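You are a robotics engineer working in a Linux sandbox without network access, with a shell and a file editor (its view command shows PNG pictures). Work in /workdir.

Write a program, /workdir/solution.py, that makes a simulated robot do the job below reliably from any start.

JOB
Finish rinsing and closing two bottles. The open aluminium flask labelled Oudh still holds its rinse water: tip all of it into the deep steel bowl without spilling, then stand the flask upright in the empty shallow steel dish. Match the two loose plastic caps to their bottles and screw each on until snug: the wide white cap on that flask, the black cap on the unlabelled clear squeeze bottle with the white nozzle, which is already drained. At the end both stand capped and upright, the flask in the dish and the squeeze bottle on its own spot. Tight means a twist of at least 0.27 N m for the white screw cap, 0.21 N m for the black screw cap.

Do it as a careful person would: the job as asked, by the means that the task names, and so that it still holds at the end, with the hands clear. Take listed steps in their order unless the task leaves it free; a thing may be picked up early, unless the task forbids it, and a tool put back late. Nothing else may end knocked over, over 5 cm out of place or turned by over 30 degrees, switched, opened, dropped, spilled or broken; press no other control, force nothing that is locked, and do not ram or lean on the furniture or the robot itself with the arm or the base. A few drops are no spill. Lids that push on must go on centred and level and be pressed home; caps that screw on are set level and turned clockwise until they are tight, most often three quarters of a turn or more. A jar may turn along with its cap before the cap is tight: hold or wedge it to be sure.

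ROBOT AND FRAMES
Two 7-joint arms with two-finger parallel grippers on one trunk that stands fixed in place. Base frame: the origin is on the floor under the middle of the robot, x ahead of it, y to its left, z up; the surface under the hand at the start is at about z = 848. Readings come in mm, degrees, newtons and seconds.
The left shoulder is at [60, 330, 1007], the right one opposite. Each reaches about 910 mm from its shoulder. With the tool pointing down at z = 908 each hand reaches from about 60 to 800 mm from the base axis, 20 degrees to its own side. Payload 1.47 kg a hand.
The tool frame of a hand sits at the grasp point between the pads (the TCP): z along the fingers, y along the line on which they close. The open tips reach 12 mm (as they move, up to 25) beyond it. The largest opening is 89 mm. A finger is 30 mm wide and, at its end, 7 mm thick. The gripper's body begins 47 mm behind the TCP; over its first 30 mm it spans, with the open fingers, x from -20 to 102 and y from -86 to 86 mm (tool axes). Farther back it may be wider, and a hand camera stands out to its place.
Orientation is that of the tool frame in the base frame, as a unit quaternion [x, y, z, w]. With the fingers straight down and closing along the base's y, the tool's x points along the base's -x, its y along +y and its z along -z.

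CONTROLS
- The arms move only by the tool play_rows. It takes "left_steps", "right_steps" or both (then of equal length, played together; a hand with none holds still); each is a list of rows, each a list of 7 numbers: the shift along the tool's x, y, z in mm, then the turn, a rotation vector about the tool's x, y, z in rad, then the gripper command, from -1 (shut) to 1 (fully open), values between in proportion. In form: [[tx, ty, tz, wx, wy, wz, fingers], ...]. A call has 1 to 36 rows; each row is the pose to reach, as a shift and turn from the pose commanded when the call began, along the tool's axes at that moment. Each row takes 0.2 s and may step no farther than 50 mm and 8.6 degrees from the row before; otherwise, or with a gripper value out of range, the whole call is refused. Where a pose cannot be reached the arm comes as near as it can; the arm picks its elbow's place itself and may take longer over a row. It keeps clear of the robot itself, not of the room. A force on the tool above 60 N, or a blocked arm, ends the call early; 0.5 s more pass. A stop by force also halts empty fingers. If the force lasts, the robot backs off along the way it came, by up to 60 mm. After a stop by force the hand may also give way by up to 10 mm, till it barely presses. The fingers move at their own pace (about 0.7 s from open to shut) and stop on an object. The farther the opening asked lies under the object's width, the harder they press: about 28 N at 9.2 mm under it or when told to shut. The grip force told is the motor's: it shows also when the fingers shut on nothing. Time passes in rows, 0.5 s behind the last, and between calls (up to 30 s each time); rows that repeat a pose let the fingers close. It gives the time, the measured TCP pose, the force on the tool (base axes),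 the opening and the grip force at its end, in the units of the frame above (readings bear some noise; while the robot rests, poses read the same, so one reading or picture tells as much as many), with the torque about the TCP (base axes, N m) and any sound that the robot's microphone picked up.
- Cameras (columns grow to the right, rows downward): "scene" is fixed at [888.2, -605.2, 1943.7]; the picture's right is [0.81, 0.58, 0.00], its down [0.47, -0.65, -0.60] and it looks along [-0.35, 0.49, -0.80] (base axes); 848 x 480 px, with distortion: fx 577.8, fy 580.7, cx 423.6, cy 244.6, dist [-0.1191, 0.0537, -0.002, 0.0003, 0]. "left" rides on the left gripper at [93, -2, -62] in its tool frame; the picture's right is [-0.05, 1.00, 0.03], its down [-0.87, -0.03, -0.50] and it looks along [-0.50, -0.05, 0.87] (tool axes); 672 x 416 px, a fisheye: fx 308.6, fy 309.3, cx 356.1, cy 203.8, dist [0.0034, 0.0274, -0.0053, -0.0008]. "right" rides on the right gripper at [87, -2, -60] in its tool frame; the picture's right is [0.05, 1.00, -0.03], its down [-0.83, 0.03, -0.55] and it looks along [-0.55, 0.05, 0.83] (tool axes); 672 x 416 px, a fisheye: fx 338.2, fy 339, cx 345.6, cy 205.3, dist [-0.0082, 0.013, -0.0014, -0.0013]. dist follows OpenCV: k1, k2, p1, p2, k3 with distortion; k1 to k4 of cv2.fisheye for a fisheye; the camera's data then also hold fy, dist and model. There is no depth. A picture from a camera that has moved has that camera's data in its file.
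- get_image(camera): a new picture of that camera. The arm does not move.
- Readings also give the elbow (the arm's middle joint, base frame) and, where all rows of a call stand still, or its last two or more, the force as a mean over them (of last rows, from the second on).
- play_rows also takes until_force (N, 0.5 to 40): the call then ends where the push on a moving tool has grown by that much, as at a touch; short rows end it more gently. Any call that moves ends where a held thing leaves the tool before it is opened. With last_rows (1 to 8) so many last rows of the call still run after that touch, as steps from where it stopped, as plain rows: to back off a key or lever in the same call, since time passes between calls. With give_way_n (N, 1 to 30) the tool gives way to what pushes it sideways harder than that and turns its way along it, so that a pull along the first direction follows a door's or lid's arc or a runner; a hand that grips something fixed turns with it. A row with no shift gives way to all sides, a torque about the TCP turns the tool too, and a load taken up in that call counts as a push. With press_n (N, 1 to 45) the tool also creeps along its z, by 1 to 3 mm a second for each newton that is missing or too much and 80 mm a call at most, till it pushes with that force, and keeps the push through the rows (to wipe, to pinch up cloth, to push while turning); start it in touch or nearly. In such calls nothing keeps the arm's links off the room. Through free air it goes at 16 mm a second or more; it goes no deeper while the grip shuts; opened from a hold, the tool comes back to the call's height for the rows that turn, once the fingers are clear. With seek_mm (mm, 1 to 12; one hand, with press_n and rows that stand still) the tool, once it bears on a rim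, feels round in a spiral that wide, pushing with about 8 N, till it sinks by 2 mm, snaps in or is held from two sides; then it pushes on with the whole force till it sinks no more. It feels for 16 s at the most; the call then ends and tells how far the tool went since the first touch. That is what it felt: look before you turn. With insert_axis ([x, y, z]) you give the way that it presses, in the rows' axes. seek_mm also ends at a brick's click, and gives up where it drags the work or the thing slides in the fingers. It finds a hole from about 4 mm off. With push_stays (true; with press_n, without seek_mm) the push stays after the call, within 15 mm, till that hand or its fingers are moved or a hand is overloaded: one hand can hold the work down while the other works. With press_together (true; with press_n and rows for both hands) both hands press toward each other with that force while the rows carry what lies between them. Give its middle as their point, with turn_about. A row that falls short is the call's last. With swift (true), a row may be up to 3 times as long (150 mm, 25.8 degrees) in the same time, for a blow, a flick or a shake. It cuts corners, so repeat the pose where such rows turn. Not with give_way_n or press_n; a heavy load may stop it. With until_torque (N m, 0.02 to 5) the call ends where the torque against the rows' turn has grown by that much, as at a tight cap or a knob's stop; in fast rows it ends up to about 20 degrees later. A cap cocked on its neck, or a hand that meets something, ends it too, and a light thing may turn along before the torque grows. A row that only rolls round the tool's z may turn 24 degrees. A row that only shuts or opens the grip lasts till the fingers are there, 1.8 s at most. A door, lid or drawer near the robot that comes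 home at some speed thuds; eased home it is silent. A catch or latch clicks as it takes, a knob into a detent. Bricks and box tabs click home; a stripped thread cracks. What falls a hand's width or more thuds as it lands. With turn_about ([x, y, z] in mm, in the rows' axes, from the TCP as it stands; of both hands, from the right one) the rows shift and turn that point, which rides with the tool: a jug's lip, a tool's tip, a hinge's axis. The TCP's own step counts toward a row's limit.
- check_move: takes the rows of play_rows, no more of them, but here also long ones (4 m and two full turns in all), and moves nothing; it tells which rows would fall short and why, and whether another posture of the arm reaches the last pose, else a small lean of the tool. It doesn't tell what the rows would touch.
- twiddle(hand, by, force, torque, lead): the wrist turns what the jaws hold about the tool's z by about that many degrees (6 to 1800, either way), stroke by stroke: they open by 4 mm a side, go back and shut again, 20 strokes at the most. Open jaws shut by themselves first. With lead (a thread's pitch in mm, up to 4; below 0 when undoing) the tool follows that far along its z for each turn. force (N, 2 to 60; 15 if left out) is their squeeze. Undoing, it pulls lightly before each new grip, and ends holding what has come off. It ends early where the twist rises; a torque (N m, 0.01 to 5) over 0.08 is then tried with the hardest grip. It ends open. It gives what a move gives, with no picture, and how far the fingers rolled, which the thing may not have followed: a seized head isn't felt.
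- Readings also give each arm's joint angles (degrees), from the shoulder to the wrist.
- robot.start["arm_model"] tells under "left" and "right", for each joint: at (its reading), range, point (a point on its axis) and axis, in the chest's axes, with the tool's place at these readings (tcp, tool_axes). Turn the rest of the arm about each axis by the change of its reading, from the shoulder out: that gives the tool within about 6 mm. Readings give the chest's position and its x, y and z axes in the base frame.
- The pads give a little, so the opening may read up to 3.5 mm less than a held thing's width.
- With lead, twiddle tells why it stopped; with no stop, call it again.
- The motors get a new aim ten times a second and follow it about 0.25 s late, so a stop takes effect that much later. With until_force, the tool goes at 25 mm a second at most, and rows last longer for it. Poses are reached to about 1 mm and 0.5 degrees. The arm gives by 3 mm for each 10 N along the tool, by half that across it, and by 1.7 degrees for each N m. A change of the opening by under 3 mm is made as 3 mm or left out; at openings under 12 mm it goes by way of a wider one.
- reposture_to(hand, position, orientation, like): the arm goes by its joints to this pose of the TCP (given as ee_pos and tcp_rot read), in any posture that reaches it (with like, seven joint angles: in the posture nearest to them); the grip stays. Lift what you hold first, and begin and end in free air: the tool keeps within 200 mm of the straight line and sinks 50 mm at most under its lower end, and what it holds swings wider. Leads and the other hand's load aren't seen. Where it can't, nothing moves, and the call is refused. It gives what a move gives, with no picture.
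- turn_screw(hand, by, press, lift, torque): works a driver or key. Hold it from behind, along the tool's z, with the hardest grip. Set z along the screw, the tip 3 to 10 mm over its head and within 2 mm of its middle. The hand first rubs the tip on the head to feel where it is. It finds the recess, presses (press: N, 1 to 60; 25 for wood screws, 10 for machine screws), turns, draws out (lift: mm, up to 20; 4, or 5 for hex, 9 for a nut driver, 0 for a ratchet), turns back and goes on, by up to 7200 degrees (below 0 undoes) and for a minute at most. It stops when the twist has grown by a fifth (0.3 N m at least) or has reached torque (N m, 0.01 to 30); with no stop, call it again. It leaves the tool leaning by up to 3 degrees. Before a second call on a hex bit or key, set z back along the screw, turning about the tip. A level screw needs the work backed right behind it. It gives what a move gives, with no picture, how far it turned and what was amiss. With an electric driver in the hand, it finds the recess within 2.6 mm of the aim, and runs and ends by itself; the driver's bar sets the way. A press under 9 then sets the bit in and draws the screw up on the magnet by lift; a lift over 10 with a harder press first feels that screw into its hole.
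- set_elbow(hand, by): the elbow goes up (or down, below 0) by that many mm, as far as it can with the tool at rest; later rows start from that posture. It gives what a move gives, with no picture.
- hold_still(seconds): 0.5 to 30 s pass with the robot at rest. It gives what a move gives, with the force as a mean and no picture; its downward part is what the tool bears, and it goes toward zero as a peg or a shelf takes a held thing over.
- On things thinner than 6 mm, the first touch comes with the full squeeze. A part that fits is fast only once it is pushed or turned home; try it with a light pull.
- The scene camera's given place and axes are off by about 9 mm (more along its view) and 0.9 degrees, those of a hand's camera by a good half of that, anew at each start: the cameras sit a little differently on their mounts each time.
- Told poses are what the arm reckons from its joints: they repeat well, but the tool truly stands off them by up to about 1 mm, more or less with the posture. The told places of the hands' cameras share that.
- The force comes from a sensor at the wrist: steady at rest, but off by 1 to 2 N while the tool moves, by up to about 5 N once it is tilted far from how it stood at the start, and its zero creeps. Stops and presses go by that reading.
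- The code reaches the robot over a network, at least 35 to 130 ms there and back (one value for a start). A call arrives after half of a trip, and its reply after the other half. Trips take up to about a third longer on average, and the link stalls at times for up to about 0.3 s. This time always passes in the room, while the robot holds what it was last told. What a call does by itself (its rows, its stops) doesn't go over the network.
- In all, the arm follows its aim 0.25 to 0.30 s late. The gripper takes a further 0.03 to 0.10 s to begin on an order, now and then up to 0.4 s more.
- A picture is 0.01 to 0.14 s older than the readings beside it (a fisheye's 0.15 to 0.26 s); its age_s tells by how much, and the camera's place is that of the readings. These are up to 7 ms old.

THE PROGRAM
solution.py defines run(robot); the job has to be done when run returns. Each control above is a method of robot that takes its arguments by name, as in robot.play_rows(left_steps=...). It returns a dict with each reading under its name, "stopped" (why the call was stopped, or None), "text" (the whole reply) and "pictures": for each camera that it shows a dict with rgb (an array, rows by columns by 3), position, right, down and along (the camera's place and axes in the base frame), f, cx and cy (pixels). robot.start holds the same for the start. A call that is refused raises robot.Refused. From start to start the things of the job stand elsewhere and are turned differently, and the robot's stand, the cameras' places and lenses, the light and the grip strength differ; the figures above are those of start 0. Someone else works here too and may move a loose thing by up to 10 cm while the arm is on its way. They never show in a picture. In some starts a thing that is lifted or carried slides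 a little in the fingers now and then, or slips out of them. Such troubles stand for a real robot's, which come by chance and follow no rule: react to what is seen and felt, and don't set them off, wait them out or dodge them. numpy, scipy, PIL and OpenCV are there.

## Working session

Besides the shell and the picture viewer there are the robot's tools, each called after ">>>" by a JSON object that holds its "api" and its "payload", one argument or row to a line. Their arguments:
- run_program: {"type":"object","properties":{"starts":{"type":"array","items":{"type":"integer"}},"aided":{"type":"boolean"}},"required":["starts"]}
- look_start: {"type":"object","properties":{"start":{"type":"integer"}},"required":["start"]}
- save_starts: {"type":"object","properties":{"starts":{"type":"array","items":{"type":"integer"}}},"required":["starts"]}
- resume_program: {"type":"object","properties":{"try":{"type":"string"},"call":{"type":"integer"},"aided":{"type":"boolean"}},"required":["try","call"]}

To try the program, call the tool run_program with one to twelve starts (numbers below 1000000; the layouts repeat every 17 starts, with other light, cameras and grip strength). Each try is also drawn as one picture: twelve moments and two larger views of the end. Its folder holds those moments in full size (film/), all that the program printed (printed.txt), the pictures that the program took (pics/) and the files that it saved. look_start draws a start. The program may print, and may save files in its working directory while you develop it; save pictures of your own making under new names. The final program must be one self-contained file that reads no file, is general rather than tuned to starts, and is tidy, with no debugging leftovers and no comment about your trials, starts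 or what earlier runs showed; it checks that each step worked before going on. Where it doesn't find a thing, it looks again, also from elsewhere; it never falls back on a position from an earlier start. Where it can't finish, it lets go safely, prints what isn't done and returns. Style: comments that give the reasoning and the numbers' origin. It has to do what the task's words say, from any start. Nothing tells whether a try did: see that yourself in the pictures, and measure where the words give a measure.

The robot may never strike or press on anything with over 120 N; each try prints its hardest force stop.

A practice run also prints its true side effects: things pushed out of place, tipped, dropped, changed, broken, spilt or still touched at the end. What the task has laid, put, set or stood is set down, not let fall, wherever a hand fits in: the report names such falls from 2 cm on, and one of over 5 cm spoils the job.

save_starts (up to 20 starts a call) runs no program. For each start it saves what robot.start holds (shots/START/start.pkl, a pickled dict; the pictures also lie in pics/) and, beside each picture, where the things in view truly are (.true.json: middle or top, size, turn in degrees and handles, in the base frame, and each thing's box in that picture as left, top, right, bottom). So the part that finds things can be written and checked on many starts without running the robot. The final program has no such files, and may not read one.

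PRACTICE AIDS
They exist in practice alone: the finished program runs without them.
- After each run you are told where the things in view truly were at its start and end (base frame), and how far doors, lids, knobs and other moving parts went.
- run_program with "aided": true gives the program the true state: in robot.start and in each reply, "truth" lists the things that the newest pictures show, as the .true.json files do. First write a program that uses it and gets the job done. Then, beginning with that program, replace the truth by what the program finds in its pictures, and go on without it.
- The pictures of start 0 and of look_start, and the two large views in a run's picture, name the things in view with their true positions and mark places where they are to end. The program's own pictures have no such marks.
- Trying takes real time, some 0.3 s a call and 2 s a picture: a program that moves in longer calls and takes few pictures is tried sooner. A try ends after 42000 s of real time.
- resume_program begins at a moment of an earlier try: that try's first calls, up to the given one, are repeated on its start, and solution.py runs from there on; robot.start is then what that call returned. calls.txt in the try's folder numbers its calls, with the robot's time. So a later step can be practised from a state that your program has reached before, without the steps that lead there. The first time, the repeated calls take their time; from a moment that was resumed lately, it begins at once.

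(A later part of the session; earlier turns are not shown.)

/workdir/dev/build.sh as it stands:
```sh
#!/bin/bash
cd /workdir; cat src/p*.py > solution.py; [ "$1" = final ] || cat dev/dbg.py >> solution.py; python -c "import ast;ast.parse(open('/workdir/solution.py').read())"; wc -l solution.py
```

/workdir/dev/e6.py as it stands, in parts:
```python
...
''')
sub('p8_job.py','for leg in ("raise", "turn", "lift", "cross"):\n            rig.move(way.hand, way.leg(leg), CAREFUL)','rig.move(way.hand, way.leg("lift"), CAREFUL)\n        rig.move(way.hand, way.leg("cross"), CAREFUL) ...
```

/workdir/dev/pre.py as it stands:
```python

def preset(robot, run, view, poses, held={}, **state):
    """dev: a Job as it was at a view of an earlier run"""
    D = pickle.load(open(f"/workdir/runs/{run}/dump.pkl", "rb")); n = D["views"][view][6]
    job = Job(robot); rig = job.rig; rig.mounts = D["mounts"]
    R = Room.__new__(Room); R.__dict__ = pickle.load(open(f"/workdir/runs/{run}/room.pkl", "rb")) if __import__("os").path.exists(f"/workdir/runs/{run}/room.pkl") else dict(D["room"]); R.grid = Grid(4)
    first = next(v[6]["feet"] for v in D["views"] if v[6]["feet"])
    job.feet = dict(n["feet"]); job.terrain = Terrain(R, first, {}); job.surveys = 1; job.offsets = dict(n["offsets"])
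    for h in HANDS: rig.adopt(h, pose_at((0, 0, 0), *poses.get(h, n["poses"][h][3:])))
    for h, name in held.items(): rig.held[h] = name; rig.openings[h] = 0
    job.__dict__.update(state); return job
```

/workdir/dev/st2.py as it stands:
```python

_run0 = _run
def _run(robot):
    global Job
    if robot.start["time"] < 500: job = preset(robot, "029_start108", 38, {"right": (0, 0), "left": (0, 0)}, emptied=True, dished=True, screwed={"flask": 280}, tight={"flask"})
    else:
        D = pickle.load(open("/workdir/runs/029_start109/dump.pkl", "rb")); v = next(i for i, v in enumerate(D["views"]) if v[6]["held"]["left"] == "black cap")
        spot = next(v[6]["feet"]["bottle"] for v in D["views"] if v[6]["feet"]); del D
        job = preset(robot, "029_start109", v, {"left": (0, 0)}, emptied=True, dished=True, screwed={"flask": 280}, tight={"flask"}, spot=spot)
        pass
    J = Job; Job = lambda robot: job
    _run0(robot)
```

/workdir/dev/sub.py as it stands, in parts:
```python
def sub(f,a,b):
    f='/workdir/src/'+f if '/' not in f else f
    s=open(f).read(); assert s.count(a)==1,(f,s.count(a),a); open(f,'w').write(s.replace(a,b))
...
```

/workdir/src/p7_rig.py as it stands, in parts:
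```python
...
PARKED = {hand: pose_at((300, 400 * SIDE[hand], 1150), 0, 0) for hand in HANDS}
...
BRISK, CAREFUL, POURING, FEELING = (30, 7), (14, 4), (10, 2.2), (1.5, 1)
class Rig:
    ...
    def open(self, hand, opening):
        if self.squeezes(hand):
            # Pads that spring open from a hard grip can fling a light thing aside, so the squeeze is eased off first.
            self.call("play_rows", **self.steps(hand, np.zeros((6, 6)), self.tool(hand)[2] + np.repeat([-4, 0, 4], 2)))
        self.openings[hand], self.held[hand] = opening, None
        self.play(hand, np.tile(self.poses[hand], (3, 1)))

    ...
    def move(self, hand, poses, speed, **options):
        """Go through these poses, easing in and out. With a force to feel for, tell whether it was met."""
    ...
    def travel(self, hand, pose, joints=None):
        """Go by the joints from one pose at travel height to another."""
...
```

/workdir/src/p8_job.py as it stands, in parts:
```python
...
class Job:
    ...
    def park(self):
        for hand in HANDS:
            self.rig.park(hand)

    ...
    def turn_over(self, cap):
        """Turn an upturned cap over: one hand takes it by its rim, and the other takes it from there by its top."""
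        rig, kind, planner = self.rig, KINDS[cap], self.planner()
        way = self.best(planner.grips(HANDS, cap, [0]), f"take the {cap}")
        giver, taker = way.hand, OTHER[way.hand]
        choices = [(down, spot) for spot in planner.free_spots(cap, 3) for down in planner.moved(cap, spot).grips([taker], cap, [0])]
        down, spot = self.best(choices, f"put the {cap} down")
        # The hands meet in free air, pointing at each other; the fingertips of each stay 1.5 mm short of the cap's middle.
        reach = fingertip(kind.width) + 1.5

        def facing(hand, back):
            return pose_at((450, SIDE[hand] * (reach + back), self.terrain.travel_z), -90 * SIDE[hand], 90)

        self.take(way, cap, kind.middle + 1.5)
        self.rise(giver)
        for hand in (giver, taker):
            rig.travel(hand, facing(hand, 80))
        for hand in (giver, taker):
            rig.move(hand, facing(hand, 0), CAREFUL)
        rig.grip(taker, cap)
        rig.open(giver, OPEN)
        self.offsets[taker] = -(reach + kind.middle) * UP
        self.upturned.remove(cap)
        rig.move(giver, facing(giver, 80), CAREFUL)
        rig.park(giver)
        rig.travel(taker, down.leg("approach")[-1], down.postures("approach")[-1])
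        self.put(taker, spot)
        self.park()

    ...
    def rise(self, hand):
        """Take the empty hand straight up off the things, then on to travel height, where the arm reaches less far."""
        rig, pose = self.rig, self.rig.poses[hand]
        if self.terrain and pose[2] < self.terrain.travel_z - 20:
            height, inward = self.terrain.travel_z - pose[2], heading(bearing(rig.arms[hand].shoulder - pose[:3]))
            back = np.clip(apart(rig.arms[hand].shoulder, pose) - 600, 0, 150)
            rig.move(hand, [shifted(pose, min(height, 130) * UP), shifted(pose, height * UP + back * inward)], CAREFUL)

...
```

```bash
cd /workdir && grep -l REFUSED runs/*/log.txt; cat dev/sub.py; cat src/p2_cam.py src/p3_room.py | head -320
```

```text
runs/016_start5/log.txt
runs/016_start9/log.txt
runs/031_start1/log.txt
runs/031_start2/log.txt
runs/046_start109/log.txt
def sub(f,a,b):
    f='/workdir/src/'+f if '/' not in f else f
    s=open(f).read(); assert s.count(a)==1,(f,s.count(a),a); open(f,'w').write(s.replace(a,b))
def cut(f,a,b,new):
    f='/workdir/src/'+f if '/' not in f else f
    s=open(f).read(); i=s.index(a); j=s.index(b,i) if b else len(s); open(f,'w').write(s[:i]+new+s[j:])

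class View:
    """One picture of a hand's fisheye camera, with its geometry."""

    def __init__(self, picture, hand, tool, mount, screens):
        """The tool is given as TCP, axes and opening; screens are balls (middles, radii) that hide the room."""
        self.hand, self.tool, self.screens = hand, tool, screens
        self.rgb = np.asarray(picture["rgb"], np.uint8)
        self.grey = self.rgb.mean(2, dtype=np.float32)
        self.f = np.array([picture["f"], picture["fy"]], float)
        self.centre = np.array([picture["cx"], picture["cy"]], float)
        self.dist = np.r_[1.0, picture["dist"]][::-1]
        told = Rotation.from_matrix(np.array([picture[k] for k in ("right", "down", "along")]).T)
        self.told = np.array(picture["position"], float), told.as_matrix()
        self.remount(mount)
        self.valid = self.free_pixels()
        level = np.log(blur(self.rgb, 1) + 8)
        redness = level[..., 0] - level[..., 1]
        # Colour casts differ from picture to picture, but the cloth is always redder than most of one.
        self.reddish = morph(redness > np.median(redness[self.valid]) + 0.12, cv2.MORPH_CLOSE, 15) & self.valid

    def remount(self, error):
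        """Correct the told place by the mount's error: shift (mm) and turn (degrees) in camera axes."""
        place, axes = self.told
        self.place = place + axes @ error[:3]
        self.axes = axes @ Rotation.from_rotvec(np.radians(error[3:])).as_matrix()

    def project(self, points):
        q = (points - self.place) @ self.axes
        r = np.hypot(q[..., 0], q[..., 1]) + 1e-9
        angle = np.minimum(np.arctan2(r, q[..., 2]), 1.4)
        scale = angle * np.polyval(self.dist, angle * angle) / r
        return q[..., :2] * scale[..., None] * self.f + self.centre

    def rays(self, pixels):
        m = (pixels - self.centre) / self.f
        r = np.hypot(m[..., 0], m[..., 1]) + 1e-9
        angle = r
        for _ in range(6):
            angle = r / np.polyval(self.dist, angle * angle)
        return np.concatenate([m * (np.sin(angle) / r)[..., None], np.cos(angle)[..., None]], -1) @ self.axes.T

    def on_plane(self, pixels, z):
        d = self.rays(pixels)
        return self.place + d * ((z - self.place[2]) / d[..., 2])[..., None]

    def free_pixels(self):
        """1 where a pixel shows the room: inside the lens's circle, and neither an own finger nor a screen."""
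        tcp, axes, gap = self.tool
        lit = (blur(self.grey, 1) > 6).astype(np.uint8)
        rows, columns = np.indices(lit.shape)
        inner = np.hypot(columns - self.centre[0], rows - self.centre[1]) < 300
        valid = cv2.erode(lit | inner.astype(np.uint8), np.ones((7, 7), np.uint8))
        pad, link = ((-2, -2), (10, -2), (-2, 45), (14, 45)), ((4, 34), (19, 34), (50, 70), (4, 70))
        for side, part in itertools.product((-1, 1), (pad, link)):
            corners = [(x, side * (gap / 2 + y), fingertip(gap) - z) for x in (-16, 17) for y, z in part]
            hull = cv2.convexHull(self.project(tcp + np.array(corners) @ axes.T).astype(np.int32))
            cv2.fillConvexPoly(valid, hull, 0)
        for middle, radius in zip(*self.screens):
            sight = middle - self.place
            if sight @ self.axes[:, 2] > 0.2 * np.linalg.norm(sight):
                outline = middle + (radius + 2) * heading(np.arange(0, 360, 24))[:, :2] @ np.linalg.svd(sight[None])[2][1:]
                cv2.fillConvexPoly(valid, self.project(outline).astype(np.int32), 0)
        return valid > 0

    def sample(self, points, *images):
        """The images' values where these points of the room appear (0 outside the picture)."""
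        uv = self.project(points).astype(np.float32)
        return [cv2.remap(image.astype(np.float32) if image.dtype == bool else image, uv, None, cv2.INTER_LINEAR)
                for image in images]


class Grid:
    """Square cells over the work area; rows run along x, columns along y."""

    def __init__(self, step, low=(180, -620), high=(1060, 620)):
        self.step, self.low = step, np.array(low, float)
        self.xy = np.stack(np.meshgrid(*[np.arange(a, b, step) for a, b in zip(low, high)], indexing="ij"), -1).astype(float)

    def at(self, z):
        return np.dstack([self.xy, np.broadcast_to(z, self.xy.shape[:2])])


def agreement(views, grid, z, where, scale):
    """How well the views' texture (finer than scale, in cells) agrees if it lies on the plane z."""
    total, squares, count = 0, 0, 0
    for view, mask in zip(views, where):
        grey, seen = view.sample(grid.at(z), view.grey, mask)
        seen = (seen > 0.99).astype(np.float32)
        level = np.log(grey + 8)
        detail = (level - blur(level * seen, scale) / (blur(seen, scale) + 1e-6)) * seen
        detail /= np.sqrt(blur(detail ** 2, 2 * scale)) + 0.05
        total, squares, count = total + detail, squares + detail ** 2, count + seen
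    return (total ** 2 - squares) / np.maximum(count * (count - 1), 30)


def peak_offset(score):
    """Place of a match's peak from the middle of its window, to a fraction of a cell."""
    i, j = np.unravel_index(score.argmax(), score.shape)
    if score[i, j] < 0.6 or min(i, j) == 0 or max(i, j) == len(score) - 1:
        return None
    fine = [(a - c) / (2 * (a - 2 * b + c) - 1e-9) for a, b, c in (score[i - 1:i + 2, j], score[i, j - 1:j + 2])]
    return np.array([i, j]) + fine - len(score) // 2


def cloth_matches(views, places, z, search):
    """For each view: numbers of the patches round these places that it shows, and the pixels where it does."""
    half = 16
    edge = half + search
    grid = Grid(1, places.min(0) - edge, places.max(0) + edge + 1)
    flat = []
    for view in views:
        grey, seen = view.sample(grid.at(z), view.grey, view.valid)
        # Oblique and far views blur the pattern; 0.4 pixel a millimetre is the least that still matches.
        offset = view.place - grid.at(z)
        sharpness = view.f[0] * offset[..., 2] / (offset ** 2).sum(-1)
        whole = cv2.erode((seen > 0.99).astype(np.uint8), np.ones((2 * half + 1,) * 2, np.uint8))
        flat.append((blur(grey, 0.8), sharpness * whole * (sharpness > 0.4)))
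    found = [([], []) for _ in views]
    for number, (i, j) in enumerate((places - grid.low).astype(int)):
        best = int(np.argmax([quality[i, j] for _, quality in flat]))
        patch = flat[best][0][i - half:i + half + 1, j - half:j + half + 1]
        for view, (grey, quality), (numbers, pixels) in zip(views, flat, found):
            if quality[i, j] > 0:
                window = grey[i - edge:i + edge + 1, j - edge:j + edge + 1]
                shift = peak_offset(cv2.matchTemplate(window, patch, cv2.TM_CCOEFF_NORMED))
                if shift is not None:
                    numbers.append(number)
                    pixels.append(view.project(np.r_[grid.xy[i, j] + shift * grid.step, z]))
    return [(np.array(n, int), np.array(p).reshape(-1, 2)) for n, p in found]


def cloth_area(views, grid, z):
    """Where on the plane z the views agree on a strong pattern in a reddish colour."""
    score = blur(agreement(views, grid, z, [v.reddish for v in views], 20 / grid.step), 15 / grid.step)
    return largest(score > 0.4 * np.percentile(score, 98)), score.sum()


# Outline of an open finger as its camera sees it: the ends of four straight edges, then the way out of the finger.
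# Tool axes, y counted from the pad's face: a finger is 30 mm wide and 7 thick, and its tip a good 11 beyond the TCP.
FINGER_EDGES = [((-10, 0, 11.3), (10, 0, 11.3), (0, -1, 0)), ((-15, 0, 6), (-15, 0, -14), (0, -1, 0)),
                ((15, 3, 11.3), (15, 5, 11.3), (0, 0, 1)), ((15, 7, 9), (15, 7, 5), (0, 1, 0))]


def finger_outline(views):
    """Points of the fingers' edges in the room, the pixels where the first view has them, and the normals there."""
    view = views[0]
    tcp, axes, gap = view.tool
    # The fingers are the one thing that stays sharp in the mean of a hand's pictures.
    mean = np.mean([v.grey / np.median(v.grey) for v in views], axis=0)
    steps = np.arange(-14, 14, 0.25)
    outline = []
    for side, (first, last, out), t in itertools.product((-1, 1), FINGER_EDGES, (0, 0.5, 1)):
        along, out = (axes @ (np.array(d) * (1, side, 1)) for d in (np.subtract(last, first), out))
        point = tcp + axes @ (np.add(first, (0, gap / 2, 0)) * (1, side, 1)) + t * along
        pixel, ahead, outside = view.project(np.array([point, point + 0.1 * along, point + out]))
        normal = (ahead - pixel)[::-1] * (1, -1)
        normal *= np.sign(normal @ (outside - pixel)) / np.linalg.norm(normal)
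        profile = ndimage.map_coordinates(mean, (pixel + steps[:, None] * normal).T[::-1], order=1, mode="nearest")
        rise = ndimage.gaussian_filter1d(np.sqrt(profile), 4, order=1)
        outline.append((point, pixel + steps[rise.argmax()] * normal, normal))
    return (view, *map(np.array, zip(*outline)))


def calibrate(views):
    """Mount errors of both cameras and the height of the cloth.

    The cloth's pattern has to agree in all views, which fixes the cameras' turn; the fingers have to show
    where they are, which fixes their place.
    """
    coarse = Grid(5)
    heights = np.arange(780, 920, 5.0)
    z = heights[np.argmax([cloth_area(views, coarse, h)[1] for h in heights])]

    def apply(state):
        for view in views:
            view.remount(state[:12].reshape(2, 6)[HANDS.index(view.hand)])

    def misfit(state, matches, fingers):
        apply(state)
        places = np.concatenate([v.on_plane(p, state[12])[:, :2] for v, (_, p) in zip(views, matches)])
        numbers = np.concatenate([n for n, _ in matches])
        means = np.stack([np.bincount(numbers, c) for c in places.T], 1) / np.maximum(np.bincount(numbers), 1)[:, None]
        outlines = [3 * ((pixels - v.project(points)) * normals).sum(1) for v, points, pixels, normals in fingers]
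        # The task's 5 mm and 0.5 degrees hold back what the pictures leave open.
        return np.concatenate([(places - means[numbers]).ravel(), *outlines, state[:12] / np.repeat([5, 0.5] * 2, 3)])

    state, fingers = np.r_[np.zeros(12), z], []
    for search, tolerance in ((18, 2.0), (6, 1.0), (4, 0.7)):
        area = cloth_area(views, coarse, state[12])[0]
        matches = cloth_matches(views, coarse.xy[::4, ::4][area[::4, ::4]], state[12], search)
        fit = optimize.least_squares(misfit, state, args=(matches, fingers), loss="soft_l1", f_scale=tolerance, max_nfev=30)
        state = fit.x
        apply(state)
        fingers = [finger_outline([v for v in views if v.hand == hand]) for hand in HANDS]
    for view in views:
        view.valid = view.free_pixels()
    return dict(zip(HANDS, state[:12].reshape(2, 6))), state[12], np.median(np.abs(fit.fun))


def largest(mask):
    """The largest connected part of a mask, its holes filled."""
    labels, count = ndimage.label(mask)
    return ndimage.binary_fill_holes(labels == 1 + np.argmax(np.bincount(labels.ravel(), minlength=count + 2)[1:]))


def table_height(views, cloth_z):
    """The plane under the block on which the views agree about the wood's grain, and where they do."""
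    grid = Grid(3, (300, -400), (900, 400))
    bare = [v.valid & ~v.reddish for v in views]
    heights = cloth_z - np.arange(90, 170, 3.0)
    scores = np.array([agreement(views, grid, z, bare, 4).sum() for z in heights])
    top = np.argsort(scores)[-4:]
    a, b, _ = np.polyfit(heights[top] - heights[0], scores[top], 2)
    z = heights[0] - b / (2 * a)
    score = blur(agreement(views, grid, z, bare, 4), 4)
    return z, grid.at(z)[score > np.percentile(score, 60)]


def hull_of(mask):
    filled = np.zeros(mask.shape, np.uint8)
    cv2.fillConvexPoly(filled, cv2.convexHull(cv2.findNonZero(mask.astype(np.uint8))), 1)
    return filled > 0


def median_at(view, points, image):
    values, seen = view.sample(points[None, ::4], image, view.valid)
    return np.median(values[seen > 0.99], axis=0) if (seen > 0.99).sum() > 30 else None


class Room:
    """The table, the cloth-covered block on it and a height map of all that stands about."""

    def __init__(self, views, cloth_z):
        self.cloth_z = cloth_z
        self.table_z, self.wood_samples = table_height(views, cloth_z)
        self.grid = grid = Grid(4)
        core = ndimage.binary_erosion(cloth_area(views, grid, cloth_z)[0], iterations=6)
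        self.cloth_samples = grid.at(cloth_z)[core]
        for view in views:
            self.segment(view)
        self.block = hull_of(largest(self.share(views, "cloth", cloth_z - 3) > 0.8))
        self.table = hull_of(largest(self.share(views, "wood", self.table_z) > 0.6))
        self.ground = np.where(self.block, cloth_z, self.table_z)
        self.rises = self.carve(views)

    def share(self, views, kind, z):
        """Share of the views that show this kind of surface at each cell of the plane z."""
        pairs = [v.sample(self.grid.at(z), getattr(v, kind), v.valid) for v in views]
        return sum(a * b for a, b in pairs) / np.maximum(sum(b for _, b in pairs), 2)

    def cell(self, image, xy):
        """A map's values at these places."""
        ij = np.clip(np.rint((xy[..., :2] - self.grid.low) / self.grid.step).astype(int), 0, np.array(image.shape) - 1)
        return image[ij[..., 0], ij[..., 1]]

    def segment(self, view):
        """Sort a view's pixels into wood, cloth and things, by the colours that both have in that very picture."""
        level = np.log(blur(view.rgb, 1.2) + 8)
        tint = level[..., :2] - level[..., 1:]
        wood_tint = median_at(view, self.wood_samples, tint)
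        cloth_tint = median_at(view, self.cloth_samples, tint)
        if wood_tint is None:
            wood_tint = cloth_tint - (0.35, 0) if cloth_tint is not None else np.median(tint[view.valid], axis=0)
        limit = wood_tint[0] + 0.2 if cloth_tint is None else (wood_tint[0] + cloth_tint[0]) / 2
        cloth = (tint[..., 0] > limit) & (tint[..., 1] > (wood_tint if cloth_tint is None else cloth_tint)[1] - 0.3)
        wood = (np.linalg.norm(tint - wood_tint, axis=2) < 0.16) & view.valid & ~cloth

        def relative(channel, mask):
            return channel - blur(channel * mask, 22) / (blur(mask, 22) + 1e-6)

        # Steel mirrors the wood's colour, but darker; clear plastic is paler than what it stands on.
        wood &= np.abs(relative(level[..., 1], wood)) < 0.25
        shift = np.hypot(relative(tint[..., 0], wood), relative(tint[..., 1], wood))
        wood &= (np.abs(relative(level[..., 1], wood)) < 0.17) & (shift < 0.08)
        ground = cloth & (relative(level[..., 0], cloth) > 0)
        pale = (relative(level[..., 2], ground) > 0.08) & (relative(tint[..., 0], ground) < -0.07)
        view.things = morph(morph(~wood & ~cloth | cloth & pale, cv2.MORPH_OPEN, 3), cv2.MORPH_CLOSE, 9)
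        view.wood, view.cloth = wood, cloth

    def carve(self, views):
        """Height of the things over the ground: over each footprint, the top at which most views show a thing."""
        backed = []
        for view in views:
            pixels = np.dstack(np.indices(view.grey.shape)[::-1]).astype(float)
            # Only the table and the cloth are known backgrounds, and the block hides what is low behind it.
            on_block = self.cell(self.block, view.on_plane(pixels, self.cloth_z))
            on_table = self.cell(self.table, view.on_plane(pixels, self.table_z)) & ~on_block
            usable = view.valid * (view.rays(pixels)[..., 2] < -0.05)
            backed.append((usable * (on_table | on_block), usable * on_table))
        border = ndimage.binary_dilation(self.block, iterations=8) & ~ndimage.binary_erosion(self.block, iterations=4)
        rises = np.zeros(self.block.shape)
        footprints = None
        for rise in np.arange(4, 220, 6):
            points = self.grid.at(self.ground + rise)
            votes = seen = 0
            for view, masks in zip(views, backed):
                thing, above, below = view.sample(points, view.things, *masks)
                weight = np.where(points[..., 2] > self.cloth_z, above, below)
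                votes, seen = votes + thing * weight, seen + weight
            filled = (votes > 0.7 * seen) & (seen > 1.5)
            if footprints is None:
                footprints = ndimage.binary_opening(filled & ~border & (self.table | self.block), np.ones((2, 2)))
            rises[filled & footprints & (rise < rises + 60)] = rise + 3
        return rises
```

```bash
cd /workdir && for r in 016_start5 016_start9 031_start1 031_start2; do echo == $r; grep -m1 -B5 REFUSED runs/$r/log.txt | cut -c1-250; done; cat src/p4_find.py; sed -n 150,185p src/p6_plan.py
```

```text
== 016_start5
    319 t556 play_r r [ 413.9 -143.   952.2] yaw 252.5 F [-1.5, 0.3, 0.4] T [-0.01, 0.1, 0.29] g 25.2 q [7, -13, 20, 132, 4, 60, 132]   
    320 t557 hold_s r [ 413.9 -143.   952.2] yaw 252.4 F [-1.8, -0.2, 0.6] T [0.01, 0.11, 0.29] g 25.2 q [7, -13, 20, 132, 4, 60, 132]   
    321 t558 play_r r [ 413.7 -143.2  952.2] yaw 251.2 F [-2.2, 0.3, 0.2] T [-0.1, 0.08, 0.36] g 25.2 q [7, -13, 20, 132, 5, 60, 133]   
    322 t559 hold_s r [ 414.  -143.3  952.2] yaw 251.3 F [-2.5, 0.5, 0.2] T [-0.07, 0.11, 0.36] g 25.2 q [7, -13, 20, 132, 5, 60, 133]   
    323 t560 play_r r [ 414.5 -143.5  952.6] yaw 250.4 F [0.0, 0.0, 0.2] T [0.01, -0.03, 0.0] g 36.1 q [7, -13, 20, 132, 4, 60, 134]   
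   REFUSED play_rows play_rows was refused: row 1 steps farther than a row can; nothing moved
== 016_start9
    282 t558 play_r r [ 385.7 -168.5  940.5] yaw -80.3 F [-0.4, 0.0, 0.4] T [-0.01, -0.03, 0.22] g 25.2 q [6, -20, 19, 140, 7, 59, 101]   
    283 t559 hold_s r [ 385.7 -168.5  940.4] yaw -80.3 F [-0.7, -0.1, 0.2] T [0.02, -0.08, 0.21] g 25.2 q [6, -20, 19, 140, 7, 59, 101]   
    284 t560 play_r r [ 385.6 -168.4  940.4] yaw -81.2 F [-0.5, -0.3, 0.6] T [0.01, 0.0, 0.55] g 25.2 q [6, -20, 19, 140, 7, 59, 102]   
    285 t561 hold_s r [ 385.6 -168.4  940.4] yaw -81.2 F [-0.7, 0.0, 0.5] T [-0.01, -0.03, 0.54] g 25.2 q [6, -20, 19, 140, 7, 59, 102]   
    286 t562 play_r r [ 385.9 -168.7  940.4] yaw -82.3 F [-0.3, 0.2, 0.2] T [-0.05, -0.05, 0.0] g 36.0 q [6, -20, 19, 140, 7, 59, 103]   
   REFUSED play_rows play_rows was refused: row 1 steps farther than a row can; nothing moved
== 031_start1
    142 t292 play_r l [ 800.5  119.9 1087.2] yaw -47.9 F [0.0, 0.1, -0.5] T [-0.01, -0.01, 0.05] g 56.8 q [12, 30, -2, 80, 79, 36, -93]   
    143 t293 hold_s l [ 800.5  120.  1087.1] yaw -48.0 F [0.0, 0.1, -0.4] T [0.0, -0.01, 0.05] g 56.8 q [12, 30, -2, 80, 79, 36, -93]   
        TRUE aluminium flask [805.0, 116.0, 1091.0] foot [1029.0, 1152.0] yaw 112.0 tilt 0
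      view 33 left
TROUBLE reposture_to was refused: it found no way there; nothing moved
   REFUSED reposture_to reposture_to was refused: it found no way there; nothing moved
== 031_start2
    139 t302 play_r l [ 708.3  152.4 1092.8] yaw 119.8 F [0.2, -0.9, -0.5] T [0.09, 0.01, 0.04] g 25.1 q [11, 24, -4, 74, 29, 64, 118]   
    140 t303 hold_s l [ 708.3  152.2 1092.9] yaw 119.8 F [0.4, -0.9, -0.1] T [0.11, 0.04, 0.03] g 25.1 q [11, 24, -4, 74, 29, 64, 118]   
        TRUE black screw cap [714.0, 143.0, 1077.0] foot [1063.0, 1090.0] yaw -93.0 tilt 1
      view 33 left
TROUBLE reposture_to was refused: it found no way there; nothing moved
   REFUSED reposture_to reposture_to was refused: it found no way there; nothing moved

def arc(radius, height, part, channel, sign=1, count=12):
    """Points of a level circle's edge; angles count from the side that faces the camera."""
    low, high = {"all": (0, 360), "near": (-80, 80), "far": (100, 260)}[part]
    a = np.radians(low + (high - low) * (np.arange(count) + 0.5) / count)
    return [(radius * c, radius * s, height, -s, c, 0, channel, sign) for c, s in zip(np.cos(a), np.sin(a))]


def flanks(radius, low, high, channel, sign=1, count=3):
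    """Points of an upright cylinder's two outlines."""
    return [(0, side * radius, h, 0, 0, 1, channel, sign) for side in (-1, 1) for h in np.linspace(low, high, count)]


BRIGHT, PALE, RED = range(3)

# The edges of each thing, in mm from the middle of its foot, and the channel that is higher (1) or lower (-1) inside.
EDGES = {
    "flask": arc(12.3, 122, "all", BRIGHT, -1, 20) + arc(17.3, 104, "near", BRIGHT, 1, 10) + flanks(29, 40, 75, RED, -1),
    "bottle": arc(9.6, 94.5, "far", PALE) + flanks(10.5, 80, 90, PALE, 1, 4) + arc(11.2, 79, "near", PALE, 1, 6),
    "white cap": arc(17.2, 15.5, "all", PALE, 1, 24) + arc(17.2, 1, "near", RED, -1, 6),
    "black cap": arc(12.6, 26, "all", RED, -1, 20) + flanks(13, 6, 20, BRIGHT, -1) + arc(12.6, 1.5, "near", BRIGHT, -1, 8),
    "capped flask": arc(17.2, 126, "all", PALE, 1, 24) + flanks(29, 40, 75, RED, -1),
    "capped bottle": arc(12.6, 106, "all", RED, -1, 20) + flanks(13, 86, 100, BRIGHT, -1) + arc(12.6, 82, "near", BRIGHT, -1, 8),
    "bowl": arc(41, 6, "far", BRIGHT, 1, 16) + arc(57.5, 65, "far", RED, -1, 16) + arc(56, 64, "near", BRIGHT, 1, 16),
    "dish": arc(41, 3, "all", BRIGHT, 1, 24) + arc(50.5, 16, "all", RED, -1, 24),
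}
EDGES = {name: np.array(rows, float) for name, rows in EDGES.items()}


def channels(view):
    """Brightness, paleness (blue, which wood and cloth lack) and redness, as bytes in which a clear step is 24."""
    if not hasattr(view, "channels"):
        level = np.log(blur(view.rgb, 0.7) / 12 + 1)
        red = level[..., 0] - (level[..., 1] + level[..., 2]) / 2
        steps = np.dstack([level.mean(2) / 0.35, level[..., 2] / 0.5, 4 + red / 0.16, view.valid])
        view.channels = np.rint(24 * steps).clip(0, 255).astype(np.uint8)
    return view.channels


def contrast(view, edges, feet, width, ups):
    """For a thing at each of these feet: how clearly the view shows each edge point (-1 to 1), and whether it can."""
    ups = np.broadcast_to(ups, feet.shape)
    sideways = np.cross(ups, view.place - feet)
    sideways /= np.linalg.norm(sideways, axis=1, keepdims=True)
    frame = np.stack([np.cross(sideways, ups), sideways, ups], 1)
    # Seen from its foot's side, the near and far halves of a thing's circles change roles.
    frame[:, 0] *= np.sign(((view.place - feet) * ups).sum(1, keepdims=True) - edges[:, 2].mean())
    points = feet[:, None] + edges[:, :3] @ frame
    sight = points - view.place
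    across = np.cross(edges[:, 3:6] @ frame, sight)
    outward = (edges[:, :3] * (1, 1, 0)) @ frame
    # Never closer to the edge than 1.3 pixels, which is the lens's blur.
    reach = np.maximum(width, 1.3 * np.linalg.norm(sight, axis=2) / view.f[0])
    across *= (np.sign((across * outward).sum(2)) * reach / np.linalg.norm(across, axis=2))[..., None]
    inner, outer = (view.sample(points + side * across, channels(view))[0] / 24 for side in (-1, 1))
    step = (inner - outer)[:, np.arange(len(edges)), edges[:, 6].astype(int)]
    seen = np.minimum(inner[..., 3], outer[..., 3]) > 0.99
    return np.tanh(np.where(edges[:, 7], step * edges[:, 7], np.abs(step))) * seen, seen


def evidence(views, edges, feet, width, ups=UP):
    """Mean clearness of a thing's edges over the views; what is mostly out of sight gets little."""
    parts = [contrast(view, edges, feet, width, ups) for view in views]
    seen = sum(s.mean(1) for _, s in parts)
    return sum(c.mean(1) for c, _ in parts) / np.maximum(seen, min(0.7 * len(views), 4))


def refine(views, edges, foot):
    """The foot near this one at which the edges fit best, and the evidence there."""
    for step, width in ((1.5, 2.0), (0.5, 1.0), (0.2, 0.8)):
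        offsets = np.array(list(itertools.product(range(-4, 5), range(-4, 5), [0]))) * step
        scores = evidence(views, edges, foot + offsets, width)
        weights = np.exp((scores - scores.max()) / 0.01)
        foot = foot + weights @ offsets / weights.sum()
    return foot, evidence(views, edges, foot[None], 2.0)[0]


def search(views, edges, feet):
    """The likeliest places of a thing among these feet, as (foot, evidence), the best first."""
    scores = np.concatenate([evidence(views, edges, part, 3.0) for part in np.array_split(feet, 1 + len(feet) // 1000)])
    found = []
    for _ in range(4):
        foot = feet[scores.argmax()]
        found.append(refine(views, edges, foot))
        scores[np.linalg.norm(feet - foot, axis=1) < 30] = -1
    return sorted(found, key=lambda f: -f[1])


def outline(radius, low, high, channel, sign=1, count=3):
    """Points all round a cylinder's outline, whichever way it is seen."""
    return (flanks(radius, 0.8 * low + 0.2 * high, 0.2 * low + 0.8 * high, channel, sign, count)
            + arc(radius, low, "near", channel, sign, 4) + arc(radius, high, "far", channel, sign, 4))


# The edges of each thing when it lies on its side. Of the clear bottle's body, only a faint paleness shows.
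BODY = flanks(22.5, 8, 62, PALE) + arc(21, 1, "near", PALE, 1, 2)
LYING_EDGES = {
    "flask": outline(26, 1, 92, PALE, 1, 4)[:-4] + flanks(14, 104, 118, PALE, 1, 2) + arc(13, 123, "far", PALE, 1, 2),
    "capped flask": outline(26, 1, 92, PALE, 1, 4)[:-4] + flanks(17, 112, 124, PALE, 1, 2) + arc(17, 126, "far", PALE, 1, 2),
    "bottle": outline(10.5, 78, 94.5, PALE, 1, 2) + flanks(3, 100, 100, PALE, 1, 1) + BODY,
    "capped bottle": outline(13, 80, 106, BRIGHT, -1, 2) + BODY,
    "white cap": outline(17, 0, 15.5, PALE, 1, 2),
    "black cap": outline(13, 0, 26, BRIGHT, -1),
}
LYING_EDGES = {name: np.array(rows, float) for name, rows in LYING_EDGES.items()}


def search_lying(views, edges, kind, places, azimuths=range(0, 360, 15)):
    """For a thing on its side near these places: the ground under its middle, where its top points, and the evidence."""
    def scores(tries, width):
        tops = heading(tries[:, 3])
        return evidence(views, edges, tries[:, :3] + kind.tiers[0][0] * UP - kind.middle * tops, width, tops)

    tries = np.array([(*place, azimuth) for place in places for azimuth in azimuths])
    coarse = np.concatenate([scores(tries[first:first + 2000], 4) for first in range(0, len(tries), 2000)])
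    steps = np.array(list(itertools.product(range(-3, 4), range(-3, 4), [0], range(-6, 7))))
    found = []
    for best in tries[np.argsort(coarse)[-8:]]:
        for size in (2, 1):
            best = best + size * steps[scores(best + size * steps, size + 1).argmax()]
        found.append((best[:3], heading(best[3]), scores(best[None], 2)[0]))
    return max(found, key=lambda f: f[2])


def is_upturned(view, kind, foot):
    """Whether a close view from above shows a cap's rim round a darker inside: that gives over 0.6, a closed top under 0."""
    rim = np.array(arc(kind.tiers[0][0] - 2, 2 * kind.middle, "all", BRIGHT, -1, 24))
    return evidence([view], rim, foot[None], 0.9)[0] > 0.3


def mark_glassware(views, room):
    """Enter the glass beaker and the roll-on bottle where the height map misses them: their floors show as pale discs."""
    wood = ndimage.binary_erosion(room.table & ~room.block, iterations=12) & (np.abs(room.grid.xy[..., 1]) < 450)
    mapped = room.rises > 0
    # Bare wood and cloth show such a disc with less evidence than this. Of the beaker, the map may hold a mere speck.
    for ground, taken, radius, height, least in ((wood, morph(mapped, cv2.MORPH_OPEN, 3), 19.5, 59, 0.2),
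                                                 (room.block, mapped, 8.5, 66, 0.38)):
        cells = room.grid.at(room.ground)[ground & ~ndimage.binary_dilation(taken, iterations=7)]
        foot, clearness = search(views, np.array(arc(radius, 2, "all", PALE, 1, 16)), cells)[0]
        if clearness > least:
            room.rises[apart(room.grid.xy, foot) < radius + 4] = height


def speckle(views, foot):
    """How uneven a dish's floor looks from above: under 0.1 when it is empty, over 0.2 with small parts on it."""
    floor = foot + Grid(3, (-21, -21), (22, 22)).at(4)
    looks = [view.sample(floor, channels(view))[0] / 24 for view in views if (view.place - foot)[2] > 0.6 * apart(view.place, foot)]
    return np.median([look[..., :3].std((0, 1)).mean() for look in looks if look[..., 3].min() > 0.99] or [1])


# What the camera of the holding hand sees of each thing, from 4 to 12 cm off; a sign of 0 takes a step either way.
HELD_EDGES = {
    "flask": arc(12.7, 122.7, "all", BRIGHT, -1, 20) + arc(17, 106, "all", BRIGHT, 1, 20) + arc(12.6, 106, "all", BRIGHT, 1, 20),
    "bottle": arc(9.8, 94.5, "far", PALE) + arc(11.2, 79, "near", PALE) + arc(1.2, 104, "all", BRIGHT, -1, 8),
    "white cap": arc(17, 15.5, "far", PALE, 0) + arc(17, 15.5, "near", BRIGHT, 0, 8) + arc(17.2, 0.5, "near", PALE, 0),
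    "black cap": arc(12.6, 26, "far", BRIGHT, 0) + arc(12.6, 26, "near", BRIGHT, 1, 8) + arc(12.6, 1, "near", BRIGHT, -1),
    "capped flask": arc(17, 126, "all", PALE, 1, 24),
    "capped bottle": arc(12.8, 106, "far", RED, -1) + arc(12.8, 106, "near", BRIGHT, 0),
}
HELD_EDGES = {name: np.array(rows, float) for name, rows in HELD_EDGES.items()}


def past_the_top(view, edges, feet, ups):
    """Which edge points the thing's own top leaves in sight: narrower edges are seen through it, others round it."""
    (x, y, height), radius = edges[:, :3].T, np.linalg.norm(edges[:, :2], axis=1)
    rim, sight = radius[height.argmax()], view.place - feet
    share = (height.max() - height) / ((sight * ups).sum(1, keepdims=True) - height)
    passing = np.hypot(x + share * (np.linalg.norm(np.cross(sight, ups), axis=1, keepdims=True) - x), y - share * y)
    return (share == 0) | np.where(radius < rim - 0.05, passing < rim - 0.7, passing > rim + 1.7)


def slide_seen(view, edges, foot, up):
    """Foot and added lean of a thing in the jaws that was last known at this foot, and the evidence for them.

    Between flat pads it can only shift in their plane and lean about the line on which they close.
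    """
    tcp, axes, _ = view.tool
    top, gripped = edges[:, 2].max(), (tcp - foot) @ up
    slide = np.zeros(4)
    for counts, steps, width in (((17, 0, 10, 2), (2, 0, 2, 6), 1.5), ((3, 2, 3, 7), (1, 1, 1, 2), 0.7),
                                 ((2, 2, 2, 3), (0.4, 0.4, 0.4, 1), 0.4)):
        slides = slide + np.array(list(itertools.product(*[range(-n, n + 1) for n in counts]))) * steps
        slides = slides[np.abs(slides[:, 3]) < 16]
        ups = Rotation.from_rotvec(np.radians(slides[:, 3:]) * axes[:, 1]).apply(up)
        feet = foot + top * (up - ups) + slides[:, :3] @ axes.T
        clear, seen = contrast(view, edges, feet, width, ups)
        # What is hidden speaks neither for nor against; where the picture leaves a choice, the smaller slide wins.
        clearness = np.where(seen & past_the_top(view, edges, feet, ups), clear, 0.4).mean(1)
        size = np.c_[(feet - foot + gripped * (ups - up)) @ axes, slides[:, 3]] / (8, 4, 5, 9)
        best = np.argmax(clearness - 0.03 * np.linalg.norm(size, axis=1))
        slide = slides[best]
    return feet[best], slide[3], clearness[best]
    def crowding(self, hand, middles, radii, skip):
        """Cost of what is near these balls (one set of them a row); infinite where they touch."""
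        # The pads are meant to come close to the ground, so they count as 15 mm higher.
        raised = middles + 15 * UP * (np.arange(len(radii)) < PAD_BALLS)[:, None]
        room = (self.terrain.ground(raised) - radii).min(1) + 4
        for name, foot in self.feet.items():
            if name not in skip:
                sideways, height = apart(middles, foot), middles[..., 2] - foot[2]
                for radius, top in KINDS[name].tiers:
                    room = np.minimum(room, (outside(sideways - radius, height - top) - radii).min(1))
        others, other_radii = self.bodies[OTHER[hand]]
        gaps = (cdist(middles.reshape(-1, 3), others) - other_radii).min(1).reshape(len(middles), -1) - radii
        # The hand stays 170 mm ahead of the base axis, clear of the arms' feet and the post between them.
        room = np.minimum.reduce([room, gaps.min(1), (middles[..., 0] - radii)[:, :len(hand_balls(0))].min(1) - 170])
        # The clutter's heights are estimates that err on the high side, so they only weigh and never forbid.
        clutter = (self.terrain.clutter(middles) - radii).min(1)
        return np.where(room > 2, 3 * np.exp(-np.maximum(room, 0) / 9), np.inf) + 3 * np.exp(-clutter / 12).clip(max=30)

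    def extend(self, ways, leg, routes, gap, load=None, skip=()):
        """Continue each way by each of its routes (poses and their own cost); drop what is out of reach or blocked."""
        longer = []
        for hand, arm in self.arms.items():
            options = [(way, *route) for way in ways if way.hand == hand for route in routes(way)]
            if not options:
                continue
            poses = np.array([route for _, route, _ in options])
            joints = np.repeat([[way.joints] for way, _, _ in options], poses.shape[1] + 1, axis=1)
            worst, alive = np.zeros(len(options)), np.arange(len(options))
            for step in range(poses.shape[1]):
                before, pose = joints[alive, step], poses[alive, step]
                after, reached = arm.solve(before, pose, 4)
                middles, radii = arm.balls(after, hand_balls(gap))
                if load:
                    # However a fallen thing is turned, none of it is over 80 mm from its grip.
                    heights, sizes = np.array([(28, 80)] if load in self.fallen else KINDS[load].balls).T
                    local = np.array([options[i][0].offset for i in alive])[:, None] + heights[:, None] * UP
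```

```bash
cd /workdir && python - <<'E'
exec(open('dev/sub.py').read())
sub('p8_job.py','''        self.rise(giver)
        for hand in (giver, taker):''','''        self.rise(giver)
        # The wrist has far to swing between pointing down and pointing across, so both hands go by their parking places.
        rig.travel(giver, PARKED[giver])
        for hand in (giver, taker):''')
sub('p8_job.py','''        rig.park(giver)
        rig.travel(taker, down''','''        rig.park(giver)
        rig.move(taker, facing(taker, 80), CAREFUL)
        rig.travel(taker, PARKED[taker])
        rig.travel(taker, down''')
E
grep -n -E "^(survey|turn_over|stand_up)|^    2[67][0-9] " runs/046_start109/log.txt | cut -c1-150 | head -40; sed -n 1,3p runs/046_start109/calls.txt; wc -l runs/046_start109/calls.txt; sed -n 555,562p runs/046_start109/calls.txt | cut -c1-200
```

```text
1:survey
83:stand_up black cap
112:survey
185:stand_up black cap
214:survey
332:survey
371:    260 t1152 repost r [ 709.9  -90.3 1090.2] yaw 16.9 F [0.6, -0.4, -0.8] T [0.05, 0.01, 0.02] g 89.0 0N q [21, 15, 0, 95, -5, 30, 7]   
372:    261 t1153 hold_s r [ 709.7  -90.3 1090.2] yaw 16.9 F [0.6, -0.3, -1.0] T [0.05, 0.0, 0.01] g 89.0 0N q [21, 15, 0, 95, -5, 30, 7]   
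374:    263 t1156 repost r [ 580.2  -80.3 1089.8] yaw -68.0 F [0.3, 0.0, -0.6] T [0.0, 0.05, -0.03] g 89.0 0N q [35, 25, -1, 66, -19, 94, 101]   
375:    264 t1157 hold_s r [ 580.3  -80.2 1089.5] yaw -67.9 F [0.2, -0.2, -0.9] T [0.0, 0.03, -0.02] g 89.0 0N q [35, 25, -1, 66, -19, 94, 101]   
377:    266 t1162 repost r [ 620.2 -230.5 1090.4] yaw 72.1 F [0.7, -0.2, -1.1] T [0.09, 0.05, 0.08] g 89.0 0N q [-6, 7, 1, 100, 48, 69, -93]   
378:    267 t1163 hold_s r [ 620.1 -230.  1089.9] yaw 71.9 F [0.4, -0.2, -1.0] T [0.08, 0.02, 0.05] g 89.0 0N q [-6, 7, 1, 100, 47, 69, -93]   
380:    269 t1166 repost r [ 700.1 -390.  1089.9] yaw 2.1 F [0.0, 0.5, -1.0] T [-0.04, -0.01, -0.01] g 89.0 0N q [-6, 22, -1, 72, 2, 71, -9]   
381:    270 t1167 hold_s r [ 699.6 -390.7 1090.3] yaw 2.1 F [0.3, -0.1, -0.9] T [0.02, 0.02, 0.0] g 89.0 0N q [-6, 22, -1, 73, 2, 71, -9]   
383:    272 t1170 repost r [ 449.5 -440.3 1109.7] yaw 16.8 F [0.7, -0.4, -1.2] T [0.06, -0.03, 0.02] g 89.0 0N q [-29, -41, 0, 146, 49, 47, -72]   
384:    273 t1171 hold_s r [ 450.  -440.2 1109.8] yaw 16.8 F [0.7, -0.3, -1.0] T [0.04, -0.02, 0.01] g 89.0 0N q [-29, -40, 0, 146, 49, 48, -72]   
386:    275 t1173 repost r [ 300.2 -400.1 1150.7] yaw -0.1 F [0.7, -0.3, -1.1] T [0.05, 0.12, 0.01] g 89.0 0N q [-16, -41, 0, 121, 0, 100, -16]   
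406:turn_over black cap
409:    276 t1205 repost r [ 314.3    8.1 1097.1] yaw -12.0 F [0.2, 0.1, -0.8] T [0.0, 0.05, 0.01] g 89.0 0N q [51, -10, 2, 107, 0, 84, 65]   
410:    277 t1207 play_r r [ 314.5    7.8 1096.9] yaw -12.0 F [0.3, 0.0, -0.8] T [0.0, 0.06, 0.01] g 49.9 0N q [51, -10, 2, 107, 0, 84, 65]   
411:    278 t1210 play_r r [314.9   7.  817. ] yaw -12.0 F [0.3, 0.0, -0.7] T [0.0, 0.06, 0.01] g 49.9 0N q [48, 6, 5, 138, -1, 36, 65]   
412:    279 t1211 hold_s r [314.8   7.  817.3] yaw -12.0 F [0.3, 0.0, -0.7] T [0.01, 0.05, 0.01] g 49.9 0N q [48, 6, 5, 138, -1, 36, 65]   
449:survey
523:turn_over black cap
566:survey
640:turn_over black cap
683:survey
757:turn_over black cap
800:survey
874:turn_over black cap
917:survey
991:turn_over black cap
1034:survey
1108:turn_over black cap
1151:survey
1225:turn_over black cap
1268:survey
1343:turn_over black cap
1 1.1 s hold_still
2 1.2 s get_image
3 2.4 s hold_still
1206 runs/046_start109/calls.txt
555 1169.5 s reposture_to
556 1170.6 s hold_still
557 1170.7 s get_image
558 1172.7 s reposture_to
559 1205.2 s reposture_to
560 1206.9 s play_rows
561 1209.9 s play_rows
562 1211.1 s hold_still
```

```bash
cd /workdir && dev/build.sh; cat dev/pre.py dev/st2.py >> solution.py
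```

```text
1836 solution.py
```

>>> {"api": "resume_program", "payload": {
  "try": "043_start109",
  "call": 283,
  "aided": true
}}

```text
start 109: the program ran to its end; ended at 1608 s after 437 calls; force stops 0; side effects: none; picture: runs/047_start109/film.png
truly, at the start (base frame, mm): aluminium flask middle [523.0, -148.0, 780.0], turned -92.0 degrees; steel wash bowl middle [557.0, 22.0, 751.0], turned -60.0 degrees; steel drip dish middle [414.0, -124.0, 727.0], turned -92.0 degrees; plain plastic bottle middle [840.0, 61.0, 894.0], turned -92.0 degrees
truly, at the end (base frame, mm): aluminium flask middle [413.0, -125.0, 784.0], turned -80.0 degrees; steel wash bowl middle [557.0, 22.0, 751.0], turned -60.0 degrees; steel drip dish middle [414.0, -124.0, 727.0], turned -92.0 degrees; plain plastic bottle middle [840.0, 61.0, 894.0], turned -95.0 degrees; white screw cap middle [413.0, -125.0, 841.0], turned 42.0 degrees; tester card middle [310.0, -511.0, 718.0], turned -92.0 degrees
truly, parts that move: syringe plunger slides from 0 (shut) to 58 (open) mm: -0 at the start, -0 to -0 on the way, -0 at the end; atomiser button slides from 0 (shut) to 6 (open) mm: -0 at the start, -0 to -0 on the way, -0 at the end; oil pump slides from 0 (shut) to 13 (open) mm: -0 at the start, -0 to -0 on the way, -0 at the end
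Trouble: the black cap is the other way up.
Trouble: the right hand did not arrive: it fell short.
The black cap is tight: 0.39 N m after 454 degrees.
Done: the flask is emptied, and both bottles stand capped in their places.
robot 1608 s, cpu 250 s, 348 MB
```

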